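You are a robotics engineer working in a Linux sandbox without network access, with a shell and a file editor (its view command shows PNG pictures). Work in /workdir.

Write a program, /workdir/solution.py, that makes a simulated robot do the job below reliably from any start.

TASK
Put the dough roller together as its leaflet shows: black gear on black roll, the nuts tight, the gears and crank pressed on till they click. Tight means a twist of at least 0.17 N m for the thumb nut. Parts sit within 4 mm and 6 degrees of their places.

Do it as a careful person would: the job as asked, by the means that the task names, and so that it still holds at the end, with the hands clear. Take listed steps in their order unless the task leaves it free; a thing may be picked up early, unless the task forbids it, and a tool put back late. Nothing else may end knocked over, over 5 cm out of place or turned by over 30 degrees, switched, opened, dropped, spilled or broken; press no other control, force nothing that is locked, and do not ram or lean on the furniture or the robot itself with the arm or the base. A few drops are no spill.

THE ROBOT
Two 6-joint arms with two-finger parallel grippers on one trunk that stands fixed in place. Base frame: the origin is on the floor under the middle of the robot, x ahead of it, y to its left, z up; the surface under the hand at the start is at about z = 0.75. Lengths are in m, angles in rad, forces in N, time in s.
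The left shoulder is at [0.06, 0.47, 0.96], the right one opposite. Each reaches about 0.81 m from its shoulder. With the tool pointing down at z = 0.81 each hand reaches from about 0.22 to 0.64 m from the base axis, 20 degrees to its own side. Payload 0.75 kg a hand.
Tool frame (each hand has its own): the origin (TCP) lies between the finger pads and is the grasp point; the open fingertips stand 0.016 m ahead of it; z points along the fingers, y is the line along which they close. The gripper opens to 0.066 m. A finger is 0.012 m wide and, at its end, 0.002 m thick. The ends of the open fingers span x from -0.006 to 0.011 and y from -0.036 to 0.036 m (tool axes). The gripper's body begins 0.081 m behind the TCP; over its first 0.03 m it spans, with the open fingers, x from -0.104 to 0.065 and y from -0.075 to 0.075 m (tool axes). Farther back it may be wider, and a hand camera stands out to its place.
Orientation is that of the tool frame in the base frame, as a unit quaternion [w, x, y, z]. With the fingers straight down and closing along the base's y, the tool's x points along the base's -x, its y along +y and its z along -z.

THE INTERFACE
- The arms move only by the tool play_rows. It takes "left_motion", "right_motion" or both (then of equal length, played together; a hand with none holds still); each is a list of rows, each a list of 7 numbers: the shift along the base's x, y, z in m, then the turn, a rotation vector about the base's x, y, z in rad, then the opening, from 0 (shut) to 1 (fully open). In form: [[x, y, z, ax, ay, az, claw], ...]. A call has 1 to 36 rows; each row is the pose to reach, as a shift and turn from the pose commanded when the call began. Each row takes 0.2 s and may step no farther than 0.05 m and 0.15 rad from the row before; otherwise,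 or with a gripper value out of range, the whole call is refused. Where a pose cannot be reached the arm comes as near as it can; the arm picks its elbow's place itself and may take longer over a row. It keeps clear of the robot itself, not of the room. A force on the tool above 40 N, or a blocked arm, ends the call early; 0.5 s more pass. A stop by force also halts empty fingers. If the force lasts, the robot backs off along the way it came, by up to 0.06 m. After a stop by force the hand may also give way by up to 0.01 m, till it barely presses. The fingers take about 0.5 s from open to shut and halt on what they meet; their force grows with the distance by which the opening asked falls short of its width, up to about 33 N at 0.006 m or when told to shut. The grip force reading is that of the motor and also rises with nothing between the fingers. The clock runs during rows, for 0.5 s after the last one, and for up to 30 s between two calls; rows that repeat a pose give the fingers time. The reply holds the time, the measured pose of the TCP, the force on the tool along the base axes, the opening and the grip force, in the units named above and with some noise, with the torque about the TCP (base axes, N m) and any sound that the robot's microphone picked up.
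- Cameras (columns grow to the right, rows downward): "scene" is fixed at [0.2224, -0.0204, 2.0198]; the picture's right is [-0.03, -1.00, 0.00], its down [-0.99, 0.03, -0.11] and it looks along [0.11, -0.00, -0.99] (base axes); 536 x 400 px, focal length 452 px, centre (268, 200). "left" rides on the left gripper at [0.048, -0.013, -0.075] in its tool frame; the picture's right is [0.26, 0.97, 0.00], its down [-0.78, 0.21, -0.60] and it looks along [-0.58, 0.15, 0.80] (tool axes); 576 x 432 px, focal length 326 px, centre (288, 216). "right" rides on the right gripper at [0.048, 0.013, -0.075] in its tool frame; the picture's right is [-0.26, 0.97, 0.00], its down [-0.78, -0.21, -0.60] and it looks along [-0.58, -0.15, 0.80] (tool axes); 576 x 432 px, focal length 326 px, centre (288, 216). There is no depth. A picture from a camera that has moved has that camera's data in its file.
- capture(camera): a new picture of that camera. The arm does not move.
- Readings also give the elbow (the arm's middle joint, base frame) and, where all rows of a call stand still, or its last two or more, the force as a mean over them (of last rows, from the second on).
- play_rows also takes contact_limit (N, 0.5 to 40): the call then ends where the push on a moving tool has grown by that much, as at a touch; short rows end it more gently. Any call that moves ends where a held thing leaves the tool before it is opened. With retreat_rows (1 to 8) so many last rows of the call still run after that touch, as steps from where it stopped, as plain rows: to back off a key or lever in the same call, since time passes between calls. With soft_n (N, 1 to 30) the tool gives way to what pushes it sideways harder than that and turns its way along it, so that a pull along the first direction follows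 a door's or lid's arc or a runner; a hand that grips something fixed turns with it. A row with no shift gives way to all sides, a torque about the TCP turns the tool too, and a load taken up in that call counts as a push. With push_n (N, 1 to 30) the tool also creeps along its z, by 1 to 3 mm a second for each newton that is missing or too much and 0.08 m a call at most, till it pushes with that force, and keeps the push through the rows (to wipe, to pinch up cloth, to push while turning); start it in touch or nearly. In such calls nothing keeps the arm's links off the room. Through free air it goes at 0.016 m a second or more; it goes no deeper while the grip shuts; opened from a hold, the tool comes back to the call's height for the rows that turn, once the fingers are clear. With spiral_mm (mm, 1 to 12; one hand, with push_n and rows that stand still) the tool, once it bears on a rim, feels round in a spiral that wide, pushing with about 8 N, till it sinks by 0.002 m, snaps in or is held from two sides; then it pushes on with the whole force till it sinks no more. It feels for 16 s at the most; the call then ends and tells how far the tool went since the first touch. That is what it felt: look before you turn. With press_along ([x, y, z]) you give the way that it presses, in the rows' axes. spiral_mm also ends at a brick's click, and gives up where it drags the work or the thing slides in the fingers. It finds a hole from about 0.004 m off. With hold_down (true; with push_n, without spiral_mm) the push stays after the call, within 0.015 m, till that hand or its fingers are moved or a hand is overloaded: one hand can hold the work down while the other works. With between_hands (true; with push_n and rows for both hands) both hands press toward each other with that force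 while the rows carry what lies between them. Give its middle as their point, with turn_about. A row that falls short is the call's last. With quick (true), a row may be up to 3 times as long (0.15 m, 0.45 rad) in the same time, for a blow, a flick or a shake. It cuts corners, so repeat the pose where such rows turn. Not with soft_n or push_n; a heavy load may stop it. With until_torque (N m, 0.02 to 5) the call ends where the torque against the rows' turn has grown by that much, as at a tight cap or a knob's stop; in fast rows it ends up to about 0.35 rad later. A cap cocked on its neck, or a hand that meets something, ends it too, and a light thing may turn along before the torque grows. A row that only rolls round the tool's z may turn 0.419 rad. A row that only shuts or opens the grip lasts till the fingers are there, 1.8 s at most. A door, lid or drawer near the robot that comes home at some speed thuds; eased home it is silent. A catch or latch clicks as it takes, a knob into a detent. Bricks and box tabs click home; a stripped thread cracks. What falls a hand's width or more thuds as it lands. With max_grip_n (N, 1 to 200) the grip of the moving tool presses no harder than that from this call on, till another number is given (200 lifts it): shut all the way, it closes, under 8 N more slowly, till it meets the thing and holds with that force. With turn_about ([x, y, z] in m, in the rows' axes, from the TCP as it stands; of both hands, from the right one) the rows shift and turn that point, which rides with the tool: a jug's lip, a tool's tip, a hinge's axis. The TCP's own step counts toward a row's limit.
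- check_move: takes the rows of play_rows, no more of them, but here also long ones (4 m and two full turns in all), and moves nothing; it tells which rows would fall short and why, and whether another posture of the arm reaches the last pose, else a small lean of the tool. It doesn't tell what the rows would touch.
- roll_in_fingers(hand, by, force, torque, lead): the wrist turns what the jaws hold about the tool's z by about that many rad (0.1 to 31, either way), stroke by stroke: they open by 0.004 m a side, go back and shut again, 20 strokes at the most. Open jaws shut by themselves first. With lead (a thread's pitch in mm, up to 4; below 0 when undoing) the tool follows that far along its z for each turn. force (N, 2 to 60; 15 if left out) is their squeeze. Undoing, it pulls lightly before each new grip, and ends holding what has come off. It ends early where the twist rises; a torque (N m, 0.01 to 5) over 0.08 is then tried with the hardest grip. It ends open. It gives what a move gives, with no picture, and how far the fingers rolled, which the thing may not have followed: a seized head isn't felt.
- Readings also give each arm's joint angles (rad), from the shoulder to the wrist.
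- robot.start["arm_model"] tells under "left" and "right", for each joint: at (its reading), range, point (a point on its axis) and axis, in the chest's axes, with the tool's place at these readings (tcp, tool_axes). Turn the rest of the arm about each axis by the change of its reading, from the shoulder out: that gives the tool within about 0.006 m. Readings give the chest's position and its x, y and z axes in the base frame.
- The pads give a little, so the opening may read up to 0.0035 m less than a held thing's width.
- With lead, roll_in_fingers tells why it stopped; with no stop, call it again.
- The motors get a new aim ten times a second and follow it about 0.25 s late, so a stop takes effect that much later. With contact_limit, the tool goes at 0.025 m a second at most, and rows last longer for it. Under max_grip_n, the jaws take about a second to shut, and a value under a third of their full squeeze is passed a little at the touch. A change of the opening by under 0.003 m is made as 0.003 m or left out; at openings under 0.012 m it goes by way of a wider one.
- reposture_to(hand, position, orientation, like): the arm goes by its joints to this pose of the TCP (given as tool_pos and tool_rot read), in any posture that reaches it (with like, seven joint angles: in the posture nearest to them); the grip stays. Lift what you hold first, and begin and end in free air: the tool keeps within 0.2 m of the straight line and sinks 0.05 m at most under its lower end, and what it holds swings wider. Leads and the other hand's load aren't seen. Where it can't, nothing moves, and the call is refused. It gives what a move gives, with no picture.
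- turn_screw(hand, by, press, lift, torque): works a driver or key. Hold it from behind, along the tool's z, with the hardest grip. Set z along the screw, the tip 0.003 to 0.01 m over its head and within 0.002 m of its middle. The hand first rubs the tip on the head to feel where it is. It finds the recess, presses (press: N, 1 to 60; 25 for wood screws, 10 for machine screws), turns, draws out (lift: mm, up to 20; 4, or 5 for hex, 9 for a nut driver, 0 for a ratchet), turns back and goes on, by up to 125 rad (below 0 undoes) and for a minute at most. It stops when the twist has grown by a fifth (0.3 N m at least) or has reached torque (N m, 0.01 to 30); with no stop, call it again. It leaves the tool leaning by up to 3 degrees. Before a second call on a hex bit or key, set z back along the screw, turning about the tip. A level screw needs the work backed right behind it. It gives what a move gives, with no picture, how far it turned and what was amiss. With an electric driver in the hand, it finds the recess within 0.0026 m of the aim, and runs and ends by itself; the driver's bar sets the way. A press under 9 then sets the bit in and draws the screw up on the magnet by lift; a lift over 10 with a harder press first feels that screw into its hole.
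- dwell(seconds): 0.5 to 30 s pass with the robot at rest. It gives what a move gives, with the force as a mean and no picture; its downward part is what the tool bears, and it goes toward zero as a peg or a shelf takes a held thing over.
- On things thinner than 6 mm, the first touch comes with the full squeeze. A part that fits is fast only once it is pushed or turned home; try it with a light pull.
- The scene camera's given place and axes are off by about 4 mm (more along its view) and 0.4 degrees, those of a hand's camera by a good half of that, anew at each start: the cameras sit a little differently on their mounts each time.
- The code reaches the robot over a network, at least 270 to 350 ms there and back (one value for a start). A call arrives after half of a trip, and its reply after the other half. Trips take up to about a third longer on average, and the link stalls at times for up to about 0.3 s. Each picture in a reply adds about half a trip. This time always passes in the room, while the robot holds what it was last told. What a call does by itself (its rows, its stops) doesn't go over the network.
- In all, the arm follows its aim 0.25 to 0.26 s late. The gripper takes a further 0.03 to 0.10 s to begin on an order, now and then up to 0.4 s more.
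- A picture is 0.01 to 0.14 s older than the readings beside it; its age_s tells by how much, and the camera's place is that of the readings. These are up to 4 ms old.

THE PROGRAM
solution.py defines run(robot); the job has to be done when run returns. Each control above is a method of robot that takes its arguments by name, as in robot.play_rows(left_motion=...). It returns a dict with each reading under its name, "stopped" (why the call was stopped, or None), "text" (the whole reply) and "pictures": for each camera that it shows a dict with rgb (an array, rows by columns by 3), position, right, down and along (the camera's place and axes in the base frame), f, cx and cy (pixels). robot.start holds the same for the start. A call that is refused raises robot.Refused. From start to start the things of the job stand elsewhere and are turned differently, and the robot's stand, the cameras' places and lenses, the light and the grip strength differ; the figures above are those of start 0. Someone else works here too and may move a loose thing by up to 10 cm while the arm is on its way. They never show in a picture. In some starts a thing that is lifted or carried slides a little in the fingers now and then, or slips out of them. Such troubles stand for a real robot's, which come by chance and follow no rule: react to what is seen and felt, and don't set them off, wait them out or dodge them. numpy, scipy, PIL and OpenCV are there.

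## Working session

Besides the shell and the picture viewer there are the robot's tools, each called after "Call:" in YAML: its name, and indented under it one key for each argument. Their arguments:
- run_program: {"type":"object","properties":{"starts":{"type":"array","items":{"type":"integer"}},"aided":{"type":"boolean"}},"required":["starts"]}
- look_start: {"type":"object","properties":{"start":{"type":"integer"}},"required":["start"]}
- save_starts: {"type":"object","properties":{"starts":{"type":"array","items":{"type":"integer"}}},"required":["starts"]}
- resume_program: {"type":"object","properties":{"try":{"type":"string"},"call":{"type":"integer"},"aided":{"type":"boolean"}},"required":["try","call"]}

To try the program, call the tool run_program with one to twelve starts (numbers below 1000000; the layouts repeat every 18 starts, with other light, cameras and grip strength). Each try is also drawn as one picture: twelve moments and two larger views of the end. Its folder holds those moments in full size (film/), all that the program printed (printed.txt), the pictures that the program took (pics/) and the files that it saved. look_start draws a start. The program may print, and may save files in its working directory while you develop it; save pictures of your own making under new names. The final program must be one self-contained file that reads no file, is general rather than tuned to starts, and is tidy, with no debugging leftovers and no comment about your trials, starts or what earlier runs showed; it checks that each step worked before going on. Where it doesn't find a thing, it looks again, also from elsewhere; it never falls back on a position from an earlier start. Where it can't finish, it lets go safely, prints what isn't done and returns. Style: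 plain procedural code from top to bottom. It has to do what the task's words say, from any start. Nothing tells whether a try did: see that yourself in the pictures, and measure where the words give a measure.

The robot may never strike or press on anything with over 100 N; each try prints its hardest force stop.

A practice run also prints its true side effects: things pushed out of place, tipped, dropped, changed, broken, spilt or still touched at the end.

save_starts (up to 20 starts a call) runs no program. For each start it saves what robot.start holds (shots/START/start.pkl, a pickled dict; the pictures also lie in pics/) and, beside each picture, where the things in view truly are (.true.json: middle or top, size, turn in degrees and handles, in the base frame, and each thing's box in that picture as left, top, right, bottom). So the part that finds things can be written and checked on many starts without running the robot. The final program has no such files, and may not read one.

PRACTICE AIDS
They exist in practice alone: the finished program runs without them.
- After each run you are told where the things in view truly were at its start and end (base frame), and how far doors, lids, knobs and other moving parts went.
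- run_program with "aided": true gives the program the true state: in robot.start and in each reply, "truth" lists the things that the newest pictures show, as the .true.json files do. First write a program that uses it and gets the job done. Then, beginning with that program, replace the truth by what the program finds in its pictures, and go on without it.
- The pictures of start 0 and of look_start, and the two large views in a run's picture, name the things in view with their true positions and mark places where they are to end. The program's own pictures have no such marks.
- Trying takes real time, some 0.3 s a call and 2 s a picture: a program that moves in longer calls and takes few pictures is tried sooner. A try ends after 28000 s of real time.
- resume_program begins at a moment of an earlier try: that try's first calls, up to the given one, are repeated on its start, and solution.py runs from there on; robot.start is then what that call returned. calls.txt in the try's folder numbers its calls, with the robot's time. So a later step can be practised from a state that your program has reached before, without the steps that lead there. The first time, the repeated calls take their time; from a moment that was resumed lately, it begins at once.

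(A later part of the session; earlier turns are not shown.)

```bash
cd /workdir && ls && wc -l src/*.py && cat src/77_pushing.py src/90_job.py
```

```text
__pycache__
bak
build.sh
dev
list_truth.py
list_truth2.py
pics
runs
shots
solution.py
src
start0
truth.txt
   175 src/10_geom.py
    96 src/20_parts.py
   117 src/30_kinematics.py
   335 src/40_vision.py
    79 src/45_calibration.py
   257 src/50_finding.py
   134 src/55_clearance.py
   219 src/60_moving.py
   185 src/65_survey.py
    86 src/70_grasps.py
   174 src/72_planning.py
   197 src/75_handling.py
   142 src/77_pushing.py
   334 src/80_fitting.py
   144 src/85_frame.py
   182 src/90_job.py
  2856 total


# ---------------------------------------------------------------- pushing a part to where it can be gripped

SHUT = dict(opening=0, width=0)
YAWS = np.radians(np.arange(-180, 180, 10))


def shut_hand_at(arm, tip):
    """A random pose of the shut hand with its tip at a spot, leaning outward as a far reach needs it."""
    out = tip - arm['shoulder']
    R = turns(2, np.arctan2(out[1], out[0]) + RNG.normal(0, 0.3)) @ turns(1, np.pi - RNG.uniform(0, 1.05)) @ turns(2, np.pi * RNG.integers(2))
    return pose(tip - R @ (0.003, 0, TIP), R)


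def first_touch(tool, points, way):
    """How far along a way from this pose the shut hand is when it first touches some points, and the point that it touches."""
    local, distances = apply(inv(tool), points), np.arange(-0.04, 0.02, 0.001)
    shifts = distances[:, None, None] * (way @ tool[:3, :3])
    close = np.flatnonzero(hand_gap(local - shifts[4::8], 0).min(0) < 0.005)
    gaps = hand_gap(local[close] - shifts, 0)
    k = np.argmax(gaps.min(1, initial=1) < 0.0005)
    return (distances[k], points[close[gaps[k].argmin()]]) if k else (np.nan, None)


def stroke(arm, thing, points, feet, way):
    """A random stroke of the shut hand that pushes a part this way, which turns it too.
    Returns the hand's first and last pose, the part's poses on the way and how doubtful the stroke is; None if it is of no use."""
    tip, toward = points[RNG.integers(len(points))], unit(way)
    tool = shut_hand_at(arm, tip)
    if tip[2] < floor_under(tip[None])[0] + 0.005 or not np.isfinite(postures(arm, tool)).any():
        return None
    near = nearby(points, tip[None], 0.04)
    distance, touch = first_touch(tool, near, toward)
    if touch is None:
        return None
    foot = touch + toward * 0.6 * (touch[2] - floor_under(touch[None])[0])
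    tipping = max(0.004 - cv2.pointPolygonTest(feet, tuple(foot[:2] / MM), True) * MM, 0)
    spread, track = 0.85 * feet.reshape(-1, 2).std(0) * MM, [thing['T']]
    for share in np.arange(6) / 6:
        lever_arm = (touch + share * way - apply(track[-1], thing['shape']['middle'])) * (1, 1, 0)
        swing = np.cross(lever_arm, way / 6) / (spread @ spread + lever_arm @ lever_arm)
        track.append(nudged(track[-1], np.r_[way / 6, swing], touch + share * way))
    turned, tool = difference(track[-1], track[0])[5], shifted(tool, toward * distance)
    errors = 0.004 * np.array([np.cross(toward, EZ), 0.6 * EZ])
    if abs(turned) < 1.1:
        return dict(first=shifted(tool, -0.008 * toward), last=shifted(tool, way), track=np.array(track), turned=turned, arm=arm,
                    doubt=150 * tipping + 0.5 * abs(turned) + 8 * norm(way),
                    misses=lambda: np.array([first_touch(shifted(tool, error), near, toward)[0] for error in np.vstack([errors, -errors])]))


def hindrance(placed, start, tree):
    """For sets of a part's points, the gap to other things and whether the part would have had to climb a step or leave the table."""
    gaps = np.minimum(tree.query(placed, distance_upper_bound=0.05)[0], placed[..., 1] - TABLE['right']).min(-1)
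    climbing = floor_under(placed + 0.002 * unit(placed - start + 1e-9)) > np.maximum(start[:, 2] - 0.001, floor_under(start) + 0.001)
    return gaps, (climbing | ~on_table(placed, 0.01)).any(-1)


def reach_to(placed):
    return np.min([norm((placed.mean(-2) - arm['shoulder'])[..., :2]) for arm in ARMS.values()], 0)


def is_open(track, points, tree):
    placed = np.array([apply(T, points) for T in track])
    gaps, stuck = hindrance(placed[1:], placed[0], tree)
    return gaps.min() > min(tree.query(placed[0])[0].min() - 0.0005, 0.006) and not stuck.any() and reach_to(placed[-1]) < max(reach_to(placed[0]), 0.715)


def way_left(points, tree):
    """For a part shifted by whole centimetres, how far it still has to slide, round what is in its way, to lie well within reach and in the open."""
    placed = points + np.dstack([*np.mgrid[-30:31, -30:31], np.zeros((61, 61))])[:, :, None] * 0.01
    gaps, stuck = hindrance(placed, points, tree)
    tolls = 0.06 * (stuck | (gaps < 0.004)) + 0.02 * (reach_to(placed) > 0.71)
    left = np.where((reach_to(placed) < 0.54) & (gaps > 0.025) & ~stuck, 0, 9.0)
    for _ in range(70):
        left = np.minimum(left, ndimage.grey_erosion(left, structure=-0.01 * np.hypot(*np.mgrid[-1:2, -1:2])) + tolls)
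    return left


def turn_left(thing, grasps):
    """For a part turned on the spot by each of YAWS, how far it still has to turn to lie well for some hand."""
    places = [nudged(thing['T'], np.r_[0, 0, 0, yaw * EZ], middle_of(thing)) for yaw in YAWS]
    costs = (site(places, -0.045 * EZ, grasps)['least'] + [grasp['cost'] for grasp in grasps]).min((1, 2))
    costs = np.minimum(ndimage.maximum_filter1d(costs, 3, mode='wrap'), costs + 3)
    good = YAWS[costs < min(costs.min() + 2, 99)]
    return np.abs((YAWS[:, None] - good + np.pi) % (2 * np.pi) - np.pi).min(1, initial=np.pi)


def is_sound(option, cloud):
    """Whether the arm can make a stroke, and the fingers meet the part squarely even if they are a little off."""
    option['q'], end = (stance(option['arm'], option[end], SHUT, -0.035 * EZ, cloud, 0.003)[1] for end in ('first', 'last'))
    if option['q'] is None or end is None or np.abs(option['q'] - end).max() > 1.2:
        return False
    misses = option['misses']()
    return bool(np.all(np.abs(misses[::2]) < 0.0045) and np.all(misses < 0.008))


def best_stroke(thing):
    """The stroke after which a part is easiest to pick up or, if it takes more than one, that with the most gain."""
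    shape, cloud, options = thing['shape'], obstacles(thing), []
    own, tree, grasps = cloud_of(shape), cKDTree(cloud), grasps_of(shape)
    points = apply(thing['T'], own)
    heights = points[:, 2] - floor_under(points)
    feet = cv2.convexHull((points[heights < heights.min() + 0.003, :2] / MM).astype(np.float32))
    left, to_turn = way_left(evenly(points, 100), tree), turn_left(thing, grasps)
    arms = [arm for arm in ARMS.values() if norm((points - arm['shoulder'])[:, :2]).min() < 0.75]
    for k in range(2500 * len(arms)):
        option = stroke(arms[k % len(arms)], thing, points, feet, turns(2, RNG.uniform(0, 2 * np.pi))[0] * RNG.uniform(0.02, 0.085))
        if option and is_open(option['track'], evenly(own, 150), tree):
            shift = apply(option['track'][-1], shape['middle']) - middle_of(thing)
            gain = np.clip(left[30, 30] - ndimage.map_coordinates(left, 30 + 100 * shift[:2, None], order=1)[0], -0.04, norm(shift))
            gain += 0.1 * (np.interp(0, YAWS, to_turn) - np.interp(option['turned'], YAWS, to_turn))
            options.append(dict(option, doubt=option['doubt'] - 25 * gain))
    options = sorted(options, key=lambda option: option['doubt'])[:500]
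    if options:
        ends = site([option['track'][-1] for option in options], -0.045 * EZ, grasps, np.array([option['doubt'] for option in options]))
        goal = staging(shape, grasps, cloud)
        while holds := cheapest_way(ends, None, goal, grasps, cloud)[1]:
            if is_sound(options[holds[0]['place']], cloud):
                note('  strokes', len(options), holds[0]['grasp']['point'] * 1000)  #dev
                return options[holds[0]['place']]
            ends['least'][holds[0]['place']] = np.inf
    for option in options:
        if is_sound(option, cloud):
            return option
    raise Setback(f"no way to take hold of the {shape['name']}")


def push_free(thing):
    """Slides or turns a part that can't be gripped as it lies."""
    best = best_stroke(thing)
    arm, first, last = best['arm'], best['first'], best['last']
    clear = shifted(last, 0.006 * unit(first[:3, 3] - last[:3, 3]))
    note('PUSH', thing['shape']['name'], arm['hand'], difference(best['track'][-1], thing['T']) * [1000, 1000, 1000, 57, 57, 57], first[:3, 2], apply(inv(thing['T']), apply(first, (0.003, 0, TIP))) * 1000)  #dev
    park(other_arm(arm))
    arm['claw'] = 0.0
    travel(arm, straight(arm, shifted(first, 0.035 * EZ), 0.02, best['q'])[-1])
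    glide(arm, shifted(first, 0.004 * EZ), 0.008, 0.002)
    for tool, step in ((first, 0.003), (last, 0.004), (clear, 0.004), (shifted(clear, 0.03 * EZ), 0.008)):
        follow(arm, straight(arm, tool, step))
        note('  pushing', difference(tool_of(arm), tool)[:3] * 1000, felt(arm))  #dev
    thing.update(T=best['track'][-1], views=[])


# ---------------------------------------------------------------- the job

def easiest_part(steps):
    """The part to fetch next for one of these seats; one that was left half in comes first."""
    name = steps[0]['name']
    for step in steps:
        if step['thing']:
            return step['thing']
    if not any(thing['state'] == 'loose' for thing in things_named(name)):
        take_stock(look_round(), 0.3)
    things = [thing for thing in things_named(name) if thing['state'] == 'loose']
    if not things:
        raise Setback(f'no {name} is to be seen')
    return things[0] if len(things) == 1 else min(things, key=lambda thing: min(plan(thing, steps)['cost'], 30) + thing.get('setbacks', 0))


def lying_on(points, margin, *ignored):
    """The loose parts that come within a margin of some points."""
    tree = cKDTree(points)
    return [thing for thing in loose_things() if not thing.get('started') and all(thing is not other for other in ignored)
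            and tree.query(apply(thing['T'], cloud_of(thing['shape']))[:, :points.shape[1]])[0].min() < margin]


def is_overturned(thing):
    name, ups = thing['shape']['name'], twins_of(thing['shape'])[:, :3, :3] @ thing['T'][2, :3]
    return name in TOPPLES and np.max(ups @ np.transpose(STANDS[name])) < 0.7


def make_room(thing, steps):
    """Moves aside a loose part that keeps the hand from this one or from its seat; failing that, rights this one or slides it on."""
    spots = np.array([middle_of(thing)] + [(frame_pose() @ step['T'])[:3, 3] for step in steps])
    others = sorted([other for other in loose_things() if other is not thing], key=lambda other: norm(spots - middle_of(other)).min())[:4]
    if plan(thing, steps, others)['cost'] == np.inf:
        return put_aside(thing, apply(frame_pose(), FOOTPRINT), TOPPLES[thing['shape']['name']]) if is_overturned(thing) else push_free(thing)
    for ignored in [[other] for other in others] + [others[:count] for count in range(2, len(others) + 1)]:
        if plan(thing, steps, ignored)['cost'] < np.inf:
            return put_aside(ignored[-1], (spots[:, None] + np.c_[circle(0.06), np.zeros(24)]).reshape(-1, 3))


def mount(arm, hold, step):
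    """Puts the held part into its seat, lets go and checks it. A part that is left on its way in is marked as started."""
    thing, name, started = arm['held'], step['name'], arm['held'].get('started')
    if started:
        place = aligned(thing['shape'], step['T'], inv(frame_pose()) @ thing['T'])
    else:
        place = inv(frame_pose()) @ hold['T']
        come_before(arm, hold, place, step)
    thing['way'] = frame_pose()[:3, :3] @ step['way'] * (step['entry'] + 0.015)
    home = drive_home(arm, *start_in(arm, place, step, started), name)
    step['thing'], thing['started'] = thing, name in FASTENED
    let_go(arm, thing['grasp']['opening'])
    if name == 'crank':
        call('dwell', seconds=25)
    offset = None if name in PRESSED and home else check_seat(arm, thing, step)
    if offset is None and name in FASTENED and home:
        offset, thing['T'] = np.zeros(6), frame_pose() @ step['T']
    if offset is None:
        thing['started'] = False
    elif (home or name in PRESSED and started) and is_seated(step, offset):
        step['done'], thing['state'], thing['started'] = True, 'fixed', False
    elif name in FASTENED:
        thing['started'] = norm(np.cross(offset[:3], step['way'])) < 0.004 and -offset[:3] @ step['way'] < step['entry'] - 0.003
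    else:
        thing['started'] = name in ('tray', 'cover') and norm(offset[:3]) < 0.015


def work_on(steps):
    """One carry toward filling one of some seats for the same kind of part."""
    thing = easiest_part(steps)
    for other in lying_on(apply(frame_pose() @ steps[0]['T'], cloud_of(thing['shape'])), 0.003, thing, *things_named(steps[0]['name']))[:1]:
        return put_aside(other, apply(frame_pose(), FOOTPRINT))
    if thing.get('started'):
        steps = [step for step in steps if step['thing'] is thing]
    else:
        inspect(thing)
    way = plan(thing, steps)
    note('PLAN', steps[0]['name'], round(float(way['cost']), 1), *(way['cost'] < np.inf and (way['start']['arm']['hand'], way['start']['grasp']['point'] * 1000, way['start']['tool'][:3, 2], way['end']['tool'][:3, 2], way['step'] and way['step']['T'][:2, 3] * 1000) or ()))  #dev
    if way['cost'] == np.inf and thing.get('started'):
        raise Setback(f"no way to take hold of the {steps[0]['name']} again")
    if way['cost'] == np.inf:
        return make_room(thing, steps)
    thing['setbacks'] = thing.get('setbacks', 0) + 1
    if thing['setbacks'] % 3 == 0 and 'way' not in thing and thing['shape']['round_about'] is None:
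        return push_free(thing)
    arm, step = way['start']['arm'], way['step']
    pick(thing, way['start'])
    thing['setbacks'] = 0
    for other in steps:
        other['thing'] = thing if thing.get('started') else None
    if not step:
        way['start']['grasp']['cost'] += 0.2
        return set_down(arm, way['end'])
    keep(cam='state', state=state(), call=NOW['calls'], tag='picked')  #dev
    mount(arm, way['end'], step)
    note('STEP', step['name'], 'done' if step['done'] else 'NOT DONE')  #dev
    keep(cam='state', state=state(), call=NOW['calls'], tag=step['name'])  #dev


def withdraw(arm):
    """Takes a hand out of a tight spot: a held part back along its way in, an empty hand back along its fingers."""
    thing = arm['held']
    if thing and not thing.get('started'):
        way, qs = way_out(thing), [arm['q']]
        for distance in np.arange(0.005, norm(way) + 0.04, 0.005):
            options = postures(arm, shifted(tool_of(arm), -unit(way) * distance))[0]
            qs += [q for q in options if np.abs(q - qs[-1]).max() < 0.3][:1]
        tight = np.flatnonzero(clearance(arm, qs, arm['width'], obstacles()) < 0.008)
        if len(tight) and len(qs) > 1:
            follow(arm, qs[1:tight[-1] + 3])
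    elif thing or arm['claw'] == 0 or clearance(arm, arm['q'], arm['width'], obstacles())[0] < 0.004:
        let_go(arm, max(arm['width'] + 0.008, 0.02))


def recover():
    """After a setback: frees both hands and, if need be, finds the frame again."""
    for thing in things_named('tray', 'cover'):
        thing['started'] = False
    for arm in ARMS.values():
        for remedy in (check_grip, withdraw, lambda arm: arm['held'] and put_down(arm)):
            try:
                remedy(arm)
            except Setback as setback:
                note('RECOVERY SETBACK', setback)  #dev
                continue
    if things_named('frame')[0].get('lost'):
        find_frame_again()
        things_named('frame')[0]['lost'] = False


def keep_trying(task, finished, attempts):
    """Repeats a task till it is finished, putting things right after each setback."""
    troubled = False
    for _ in range(attempts):
        try:
            if troubled:
                recover()
            if finished():
                break
            troubled = any(arm['held'] for arm in ARMS.values())
            if not troubled:
                task()
        except Setback as setback:
            note('SETBACK', setback)  #dev
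            troubled = True
    return finished()


def assemble():
    for name in dict.fromkeys(step['name'] for step in STEPS):
        steps = [step for step in STEPS if step['name'] == name]
        if not keep_trying(lambda: work_on([step for step in steps if not step['done']]), lambda: all(step['done'] for step in steps), 10 + 6 * len(steps)):
            return


def get_ready():
    views = survey()
    if take_stock(views, 0.45):
        take_stock(views + look_round(), 0.3)
    keep(cam='state', state=state(), call=NOW['calls'], tag='surveyed')  #dev
    keep_trying(bring_frame_near, lambda: norm(working_place()[:3, 3] - frame_pose()[:3, 3]) < 0.009, 12)
    keep(cam='state', state=state(), call=NOW['calls'], tag='ready')  #dev


def clear_hands():
    recover()
    for arm in ARMS.values():
        park(arm)


def run(robot):
    LINK['robot'] = robot
    set_up_arms(robot.start)
    try:
        get_ready()
        assemble()
        clear_hands()
    except Setback as setback:
        print(f'Stopped: {setback}.')
    missing = [step['name'] for step in STEPS if not step['done']]
    print('Not done: ' + ', '.join(missing) if missing else 'The dough roller is put together.')
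```

```bash
cd /workdir && cat src/60_moving.py && cat dev/dr1.py
```

```text
# ---------------------------------------------------------------- moving the arms
# The joints sag under load and stick within a band of friction. Each move aims past its goal by both, and ends with the
# aim back in the middle of the band, so that the arm stays put. What is still missing is learnt as it goes.

SAG = np.array([0, 3.5, 2.2, 12.6, 3.9, 3.4]) * 1e-3
BAND = np.array([2.6, 11, 4, 2.3, 2.6, 2.2]) * 1e-3
BAND_PER_LOAD = np.array([0, 1.23, 0.72, 0.6, 1.5, 0]) * 1e-3
LINK = {}
SOUNDS = []


class Setback(Exception):
    """Something did not go as planned; the step is to be tried again."""


def call(control, **arguments):
    reply = getattr(LINK['robot'], control)(**arguments)
    take_readings(reply)
    SOUNDS.extend(line for line in reply['text'].split('heard:')[1:])
    return reply


def look(camera):
    return make_view(camera, LINK['robot'].capture(camera=camera)['pictures'][camera])


def tool_of(arm):
    return tool_pose(arm, arm['q'])


def resting_aim(arm, q):
    return q - SAG * gravity_load(arm, q) + arm['trim'].mean(0)


def reposture(arm, aim):
    """Sends the arm by its joints, which also makes its commanded pose known. Returns whether it agreed to go."""
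    T = chain(arm, aim)[0]
    x, y, z, w = Rotation.from_matrix(T[:3, :3]).as_quat().tolist()
    try:
        reply = call('reposture_to', hand=arm['hand'], position=T[:3, 3].tolist(), orientation=[w, x, y, z], like=np.insert(aim, 2, 0).tolist())
    except LINK['robot'].Refused:
        return False
    arm['aim'] = None if reply['stopped'] else aim
    if reply['stopped']:
        raise Setback(f"stopped: {reply['stopped']}")
    return True


def take_aim(arm):
    """Makes sure that the arm's commanded pose is known; failing all else, it is taken to be where the arm rests."""
    if arm['aim'] is None and not reposture(arm, resting_aim(arm, arm['q'])):
        arm['aim'] = resting_aim(arm, arm['q'])


def play(aims, **options):
    """Plays lists of joint aims, one list of equal length for each hand that is to move."""
    for hand in aims:
        take_aim(ARMS[hand])
    hands = list(aims)
    both = np.stack([np.vstack([ARMS[hand]['aim'], aims[hand]]) for hand in hands], 1)
    flanges = np.stack([chain(ARMS[hand], both[:, k])[0] for k, hand in enumerate(hands)], 1)
    rows = []
    for k in range(1, len(both)):
        steps = np.array([difference(a, b) for a, b in zip(flanges[k], flanges[k - 1])])
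        pieces = int(max(norm(steps[:, :3]).max() / 0.045, norm(steps[:, 3:]).max() / 0.14)) + 1
        rows += list(np.linspace(both[k - 1], both[k], pieces + 1)[1:])
    for first in range(0, len(rows), 36):
        motions = {}
        for k, hand in enumerate(hands):
            arm, part = ARMS[hand], np.array(rows[first:first + 36])[:, k]
            origin = chain(arm, arm['aim'])[0]
            motions[hand + '_motion'] = [difference(T, origin).tolist() + [arm['claw']] for T in chain(arm, part)[0]]
            arm['aim'] = part[-1]
        reply = call('play_rows', **motions, **options)
        if reply['stopped'] or 'short' in reply['text']:
            for hand in hands:
                ARMS[hand]['aim'] = None
            break
    return reply


def friction_band(arm, q):
    return BAND + BAND_PER_LOAD * np.abs(gravity_load(arm, q))


def aims_along(arm, qs, hold=2, rest=True):
    """The aims that take the joints through these angles, and the way that each joint goes last."""
    qs = np.reshape(qs, (-1, 6))
    steps = np.diff(np.vstack([arm['q'], qs]), axis=0)
    ways = np.clip(steps * np.sqrt(len(qs)) / 0.0008, -1, 1)
    band = friction_band(arm, qs) + (arm['trim'][1] - arm['trim'][0]) / 2
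    aims = resting_aim(arm, qs) + 0.9 * ways * band
    return np.vstack([aims] + [aims[-1]] * hold + [resting_aim(arm, qs[-1])] * rest), ways[-1]


def follow(arm, qs, learning=0.0, hold=2, **options):
    """Moves through some postures, one a row. A stretched arm lands by chance, so little is learnt from it."""
    aims, ways = aims_along(arm, qs, hold)
    reply = play({arm['hand']: aims}, **options)
    if reply['stopped']:
        raise Setback(f"stopped: {reply['stopped']}")
    missing = np.clip(np.reshape(qs, (-1, 6))[-1] - arm['q'], -0.008, 0.008) * np.interp(arm['q'][2], (0.55, 0.8), (0.1, 1))
    arm['trim'] = np.clip(arm['trim'] + learning * missing * np.array([np.clip(-ways, 0, 1), np.clip(ways, 0, 1)]) ** 2, -0.02, 0.02)
    return reply


def nearest_posture(arm, tool, like):
    """The posture for a tool pose. A pose that lies just too far is reached with the tool leaning a little."""
    leaning = np.r_[0, 0, 0, unit(np.cross(tool[:3, 2], tool[:3, 3] - arm['shoulder']))]
    for lean in np.arange(0, 0.12, 0.004):
        options = postures(arm, nudged(tool, lean * leaning))[0]
        distances = np.where(options[:, 2] > 0.33, np.abs(options - like).max(1), 9)
        if distances.min() < 0.9:
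            return options[distances.argmin()]
    raise Setback('out of reach')


def straight(arm, tool, step, start=None):
    """Postures along the straight way to a tool pose."""
    q = arm['q'] if start is None else start
    origin = tool_pose(arm, q)
    change, qs = difference(tool, origin), []
    count = int(max(norm(change[:3]), 0.15 * norm(change[3:])) / step) + 1
    for share in np.arange(1, count + 1) / count:
        q = nearest_posture(arm, nudged(origin, change * share), q)
        qs.append(q)
    return np.array(qs)


def miss(arm, tool):
    gap = difference(tool, tool_of(arm))
    return max(norm(gap[:3]), 0.08 * norm(gap[3:]))


def glide(arm, tool, step=0.012, within=None):
    """Moves the tool straight through free air and, if asked, corrects till it is within so much of the pose."""
    follow(arm, straight(arm, tool, step), 0.3)
    for _ in range(4):
        if within is None or miss(arm, tool) < within:
            break
        follow(arm, straight(arm, tool, step), 0.5)


def line_up(arm, tool, point, way, size, within=0.4 * MM):
    """Corrects the tool's pose so that a point riding on it lies true across the way. The light joints, which step more
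    finely than the shoulder and the elbow, do it alone where they can."""
    along = np.outer(way, way)
    weights = np.block([[np.eye(3) - 0.8 * along, 0 * along], [0 * along, size * (0.35 * np.eye(3) + 0.65 * along)]])
    for attempt in range(8):
        now = tool_of(arm)
        gap = weights @ lever(now[:3, 3], point) @ difference(tool, now)
        if norm(gap) < within * (1 + 0.1 * attempt):
            break
        for joints in ([0, 3, 4, 5], range(6)):
            J, step = (weights @ jacobian(arm, arm['q'], point))[:, joints], np.zeros(6)
            step[joints] = np.linalg.solve(J.T @ J + 1e-4 * np.eye(len(joints)), J.T @ gap)
            if norm(gap - J @ step[joints]) < 0.8 * within:
                break
        follow(arm, arm['q'] + step, 0.4)
    note('  line_up', attempt, round(norm(gap) * 1000, 2))  #dev


def run_along(arm, corners):
    """Plays a way between postures in rows, with a gentle start and end. Returns whether the arm got there."""
    qs = np.vstack([joint_line(a, b, 0.02)[1:] for a, b in zip([arm['q']] + corners, corners)])
    tools = chain(arm, np.vstack([arm['q'], qs]))[0]
    lengths = np.maximum.reduce([norm(np.diff(tools[:, :3, 3], axis=0)) / 0.036, np.abs(np.diff(np.vstack([arm['q'], qs]), axis=0)).max(1) / 0.14,
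                                 np.linalg.norm(np.diff(tools[:, :3, :3], axis=0), axis=(1, 2)) / 0.18])
    progress = np.cumsum(lengths / np.clip(np.minimum(np.cumsum(lengths), np.cumsum(lengths[::-1])[::-1]) / 2 + 0.3, 0, 1))
    qs = qs[np.unique(np.r_[np.searchsorted(progress, np.arange(1, progress[-1])), len(qs) - 1])]
    stretched = np.abs(qs[:, 4]) < 0.2
    for part in np.split(np.arange(len(qs)), np.flatnonzero(np.diff(stretched)) + 1):
        last = qs[min(part[-1] + stretched[part[0]], len(qs) - 1)]
        if not (stretched[part[0]] and reposture(arm, resting_aim(arm, last))):
            follow(arm, np.vstack([qs[part[:-1]], last]), hold=1)
        if np.abs(arm['q'] - last).max() > 0.06:
            return False
    return True


def travel(arm, goal):
    """Takes the arm through free air to a posture: in rows or, where they fall short, by its joints."""
    arm['trim'] *= 0.7
    for in_rows in (True, False):
        corners = route(arm, goal, max(arm['width'], arm['claw'] * OPEN))
        if corners is None:
            raise Setback('no free way')
        if in_rows and run_along(arm, corners):
            return
    for a, b in zip([arm['q']] + corners, corners):
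        if not all(reposture(arm, resting_aim(arm, q)) for q in joint_line(a, b, 0.5)[1:]):
            raise Setback('the arm finds no way')


def spin(arm, angle, **options):
    """Rolls the tool about its own z with the last joint alone."""
    take_aim(arm)
    axis = chain(arm, arm['aim'])[0][:3, 2]
    rows = [[0, 0, 0] + (axis * a).tolist() + [arm['claw']] for a in np.linspace(0, angle, int(abs(angle) / 0.41) + 2)[1:]]
    reply = call('play_rows', **{arm['hand'] + '_motion': rows}, **options)
    arm['aim'] = None if reply['stopped'] or 'short' in reply['text'] else arm['aim'] + np.eye(6)[5] * angle * arm['side']
    return reply


def set_fingers(arm, width, rows=1, **options):
    arm['claw'] = float(np.clip(width / OPEN, 0, 1))
    take_aim(arm)
    return play({arm['hand']: [arm['aim']] * rows}, **options)


def parking_posture(arm):
    return postures(arm, pose((0.24, -0.44 * arm['side'], 1.1), np.diag([-1.0, 1, -1])))[0, 0]


def park(arm):
    if not arm['held'] and np.abs(arm['q'] - parking_posture(arm)).max() > 0.2:
        travel(arm, parking_posture(arm))
def bear(arm,tool,force,step=0.004):
    qs=straight(arm,tool,step);aims=aims_along(arm,qs)[0]
    play({arm['hand']:aims+GIVE*(force@jacobian(arm,qs[len(qs)//2],tool[:3,3])[:3])})
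    note('   bear',difference(tool_of(arm),tool)[:3]*1000,felt(arm))
def dragit(thing,local,way,F):
    arm=ARMS['left'];points=apply(thing['T'],cloud_of(thing['shape']));tip=apply(thing['T'],np.array(local)*MM);cloud=obstacles(thing);best=None
    for k in range(300):
        tool=shut_hand_at(arm,tip)
        d,touch=first_touch(tool,nearby(points,tip[None],0.04),-EZ)
        if touch is None or norm(touch-tip)>0.006: continue
        tool=shifted(tool,-EZ*d)
        (c0,q0),(c1,q1)=(stance(arm,t,SHUT,-0.035*EZ,cloud,0.003) for t in (tool,shifted(tool,way)))
        if q0 is not None and q1 is not None and np.abs(q0-q1).max()<1.2 and (not best or c0+c1<best[0]): best=(c0+c1,tool,q0)
    if not best: return note('none')
    _,tool,q=best;note('DRAG',local,way*1000,F,tool[:3,2],q)
    arm['claw']=0.0
    travel(arm,straight(arm,shifted(tool,0.035*EZ),0.02,q)[-1])
    glide(arm,shifted(tool,0.008*EZ),0.008,0.002)
    bear(arm,tool,-F*EZ,0.003)
    pic('pressed','left')
    bear(arm,shifted(tool,way),-F*EZ+0.5*F*unit(way))
    pic('dragged','left')
    follow(arm,straight(arm,shifted(tool_of(arm),0.03*EZ),0.008))
    T0=thing['T'];thing.update(T=shifted(T0,way),views=[]);inspect(thing)
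    note('RESULT',difference(thing['T'],T0)*[1000,1000,1000,57,57,57],'of',way*1000)
def experiment(robot):
    g=things_named('guard')[0];park(ARMS['right'])
    u=lambda:unit((ARMS['left']['shoulder']-middle_of(g))*(1,1,0))
    note(g['T'][:3,:3].T@u())
    dragit(g,(0,-1.9,25),0.05*u(),5)
    dragit(g,(-20,-1.9,25),0.05*u(),5)
    dragit(g,(0,-1.9,30),0.04*np.cross(u(),EZ),4)
    dragit(g,(0,-1.9,30),0.04*u(),8)
    dragit(g,(0,-1.9,30),-0.04*np.cross(u(),EZ),4)
    dragit(g,(0,-1.9,30),-0.04*u(),5)
```

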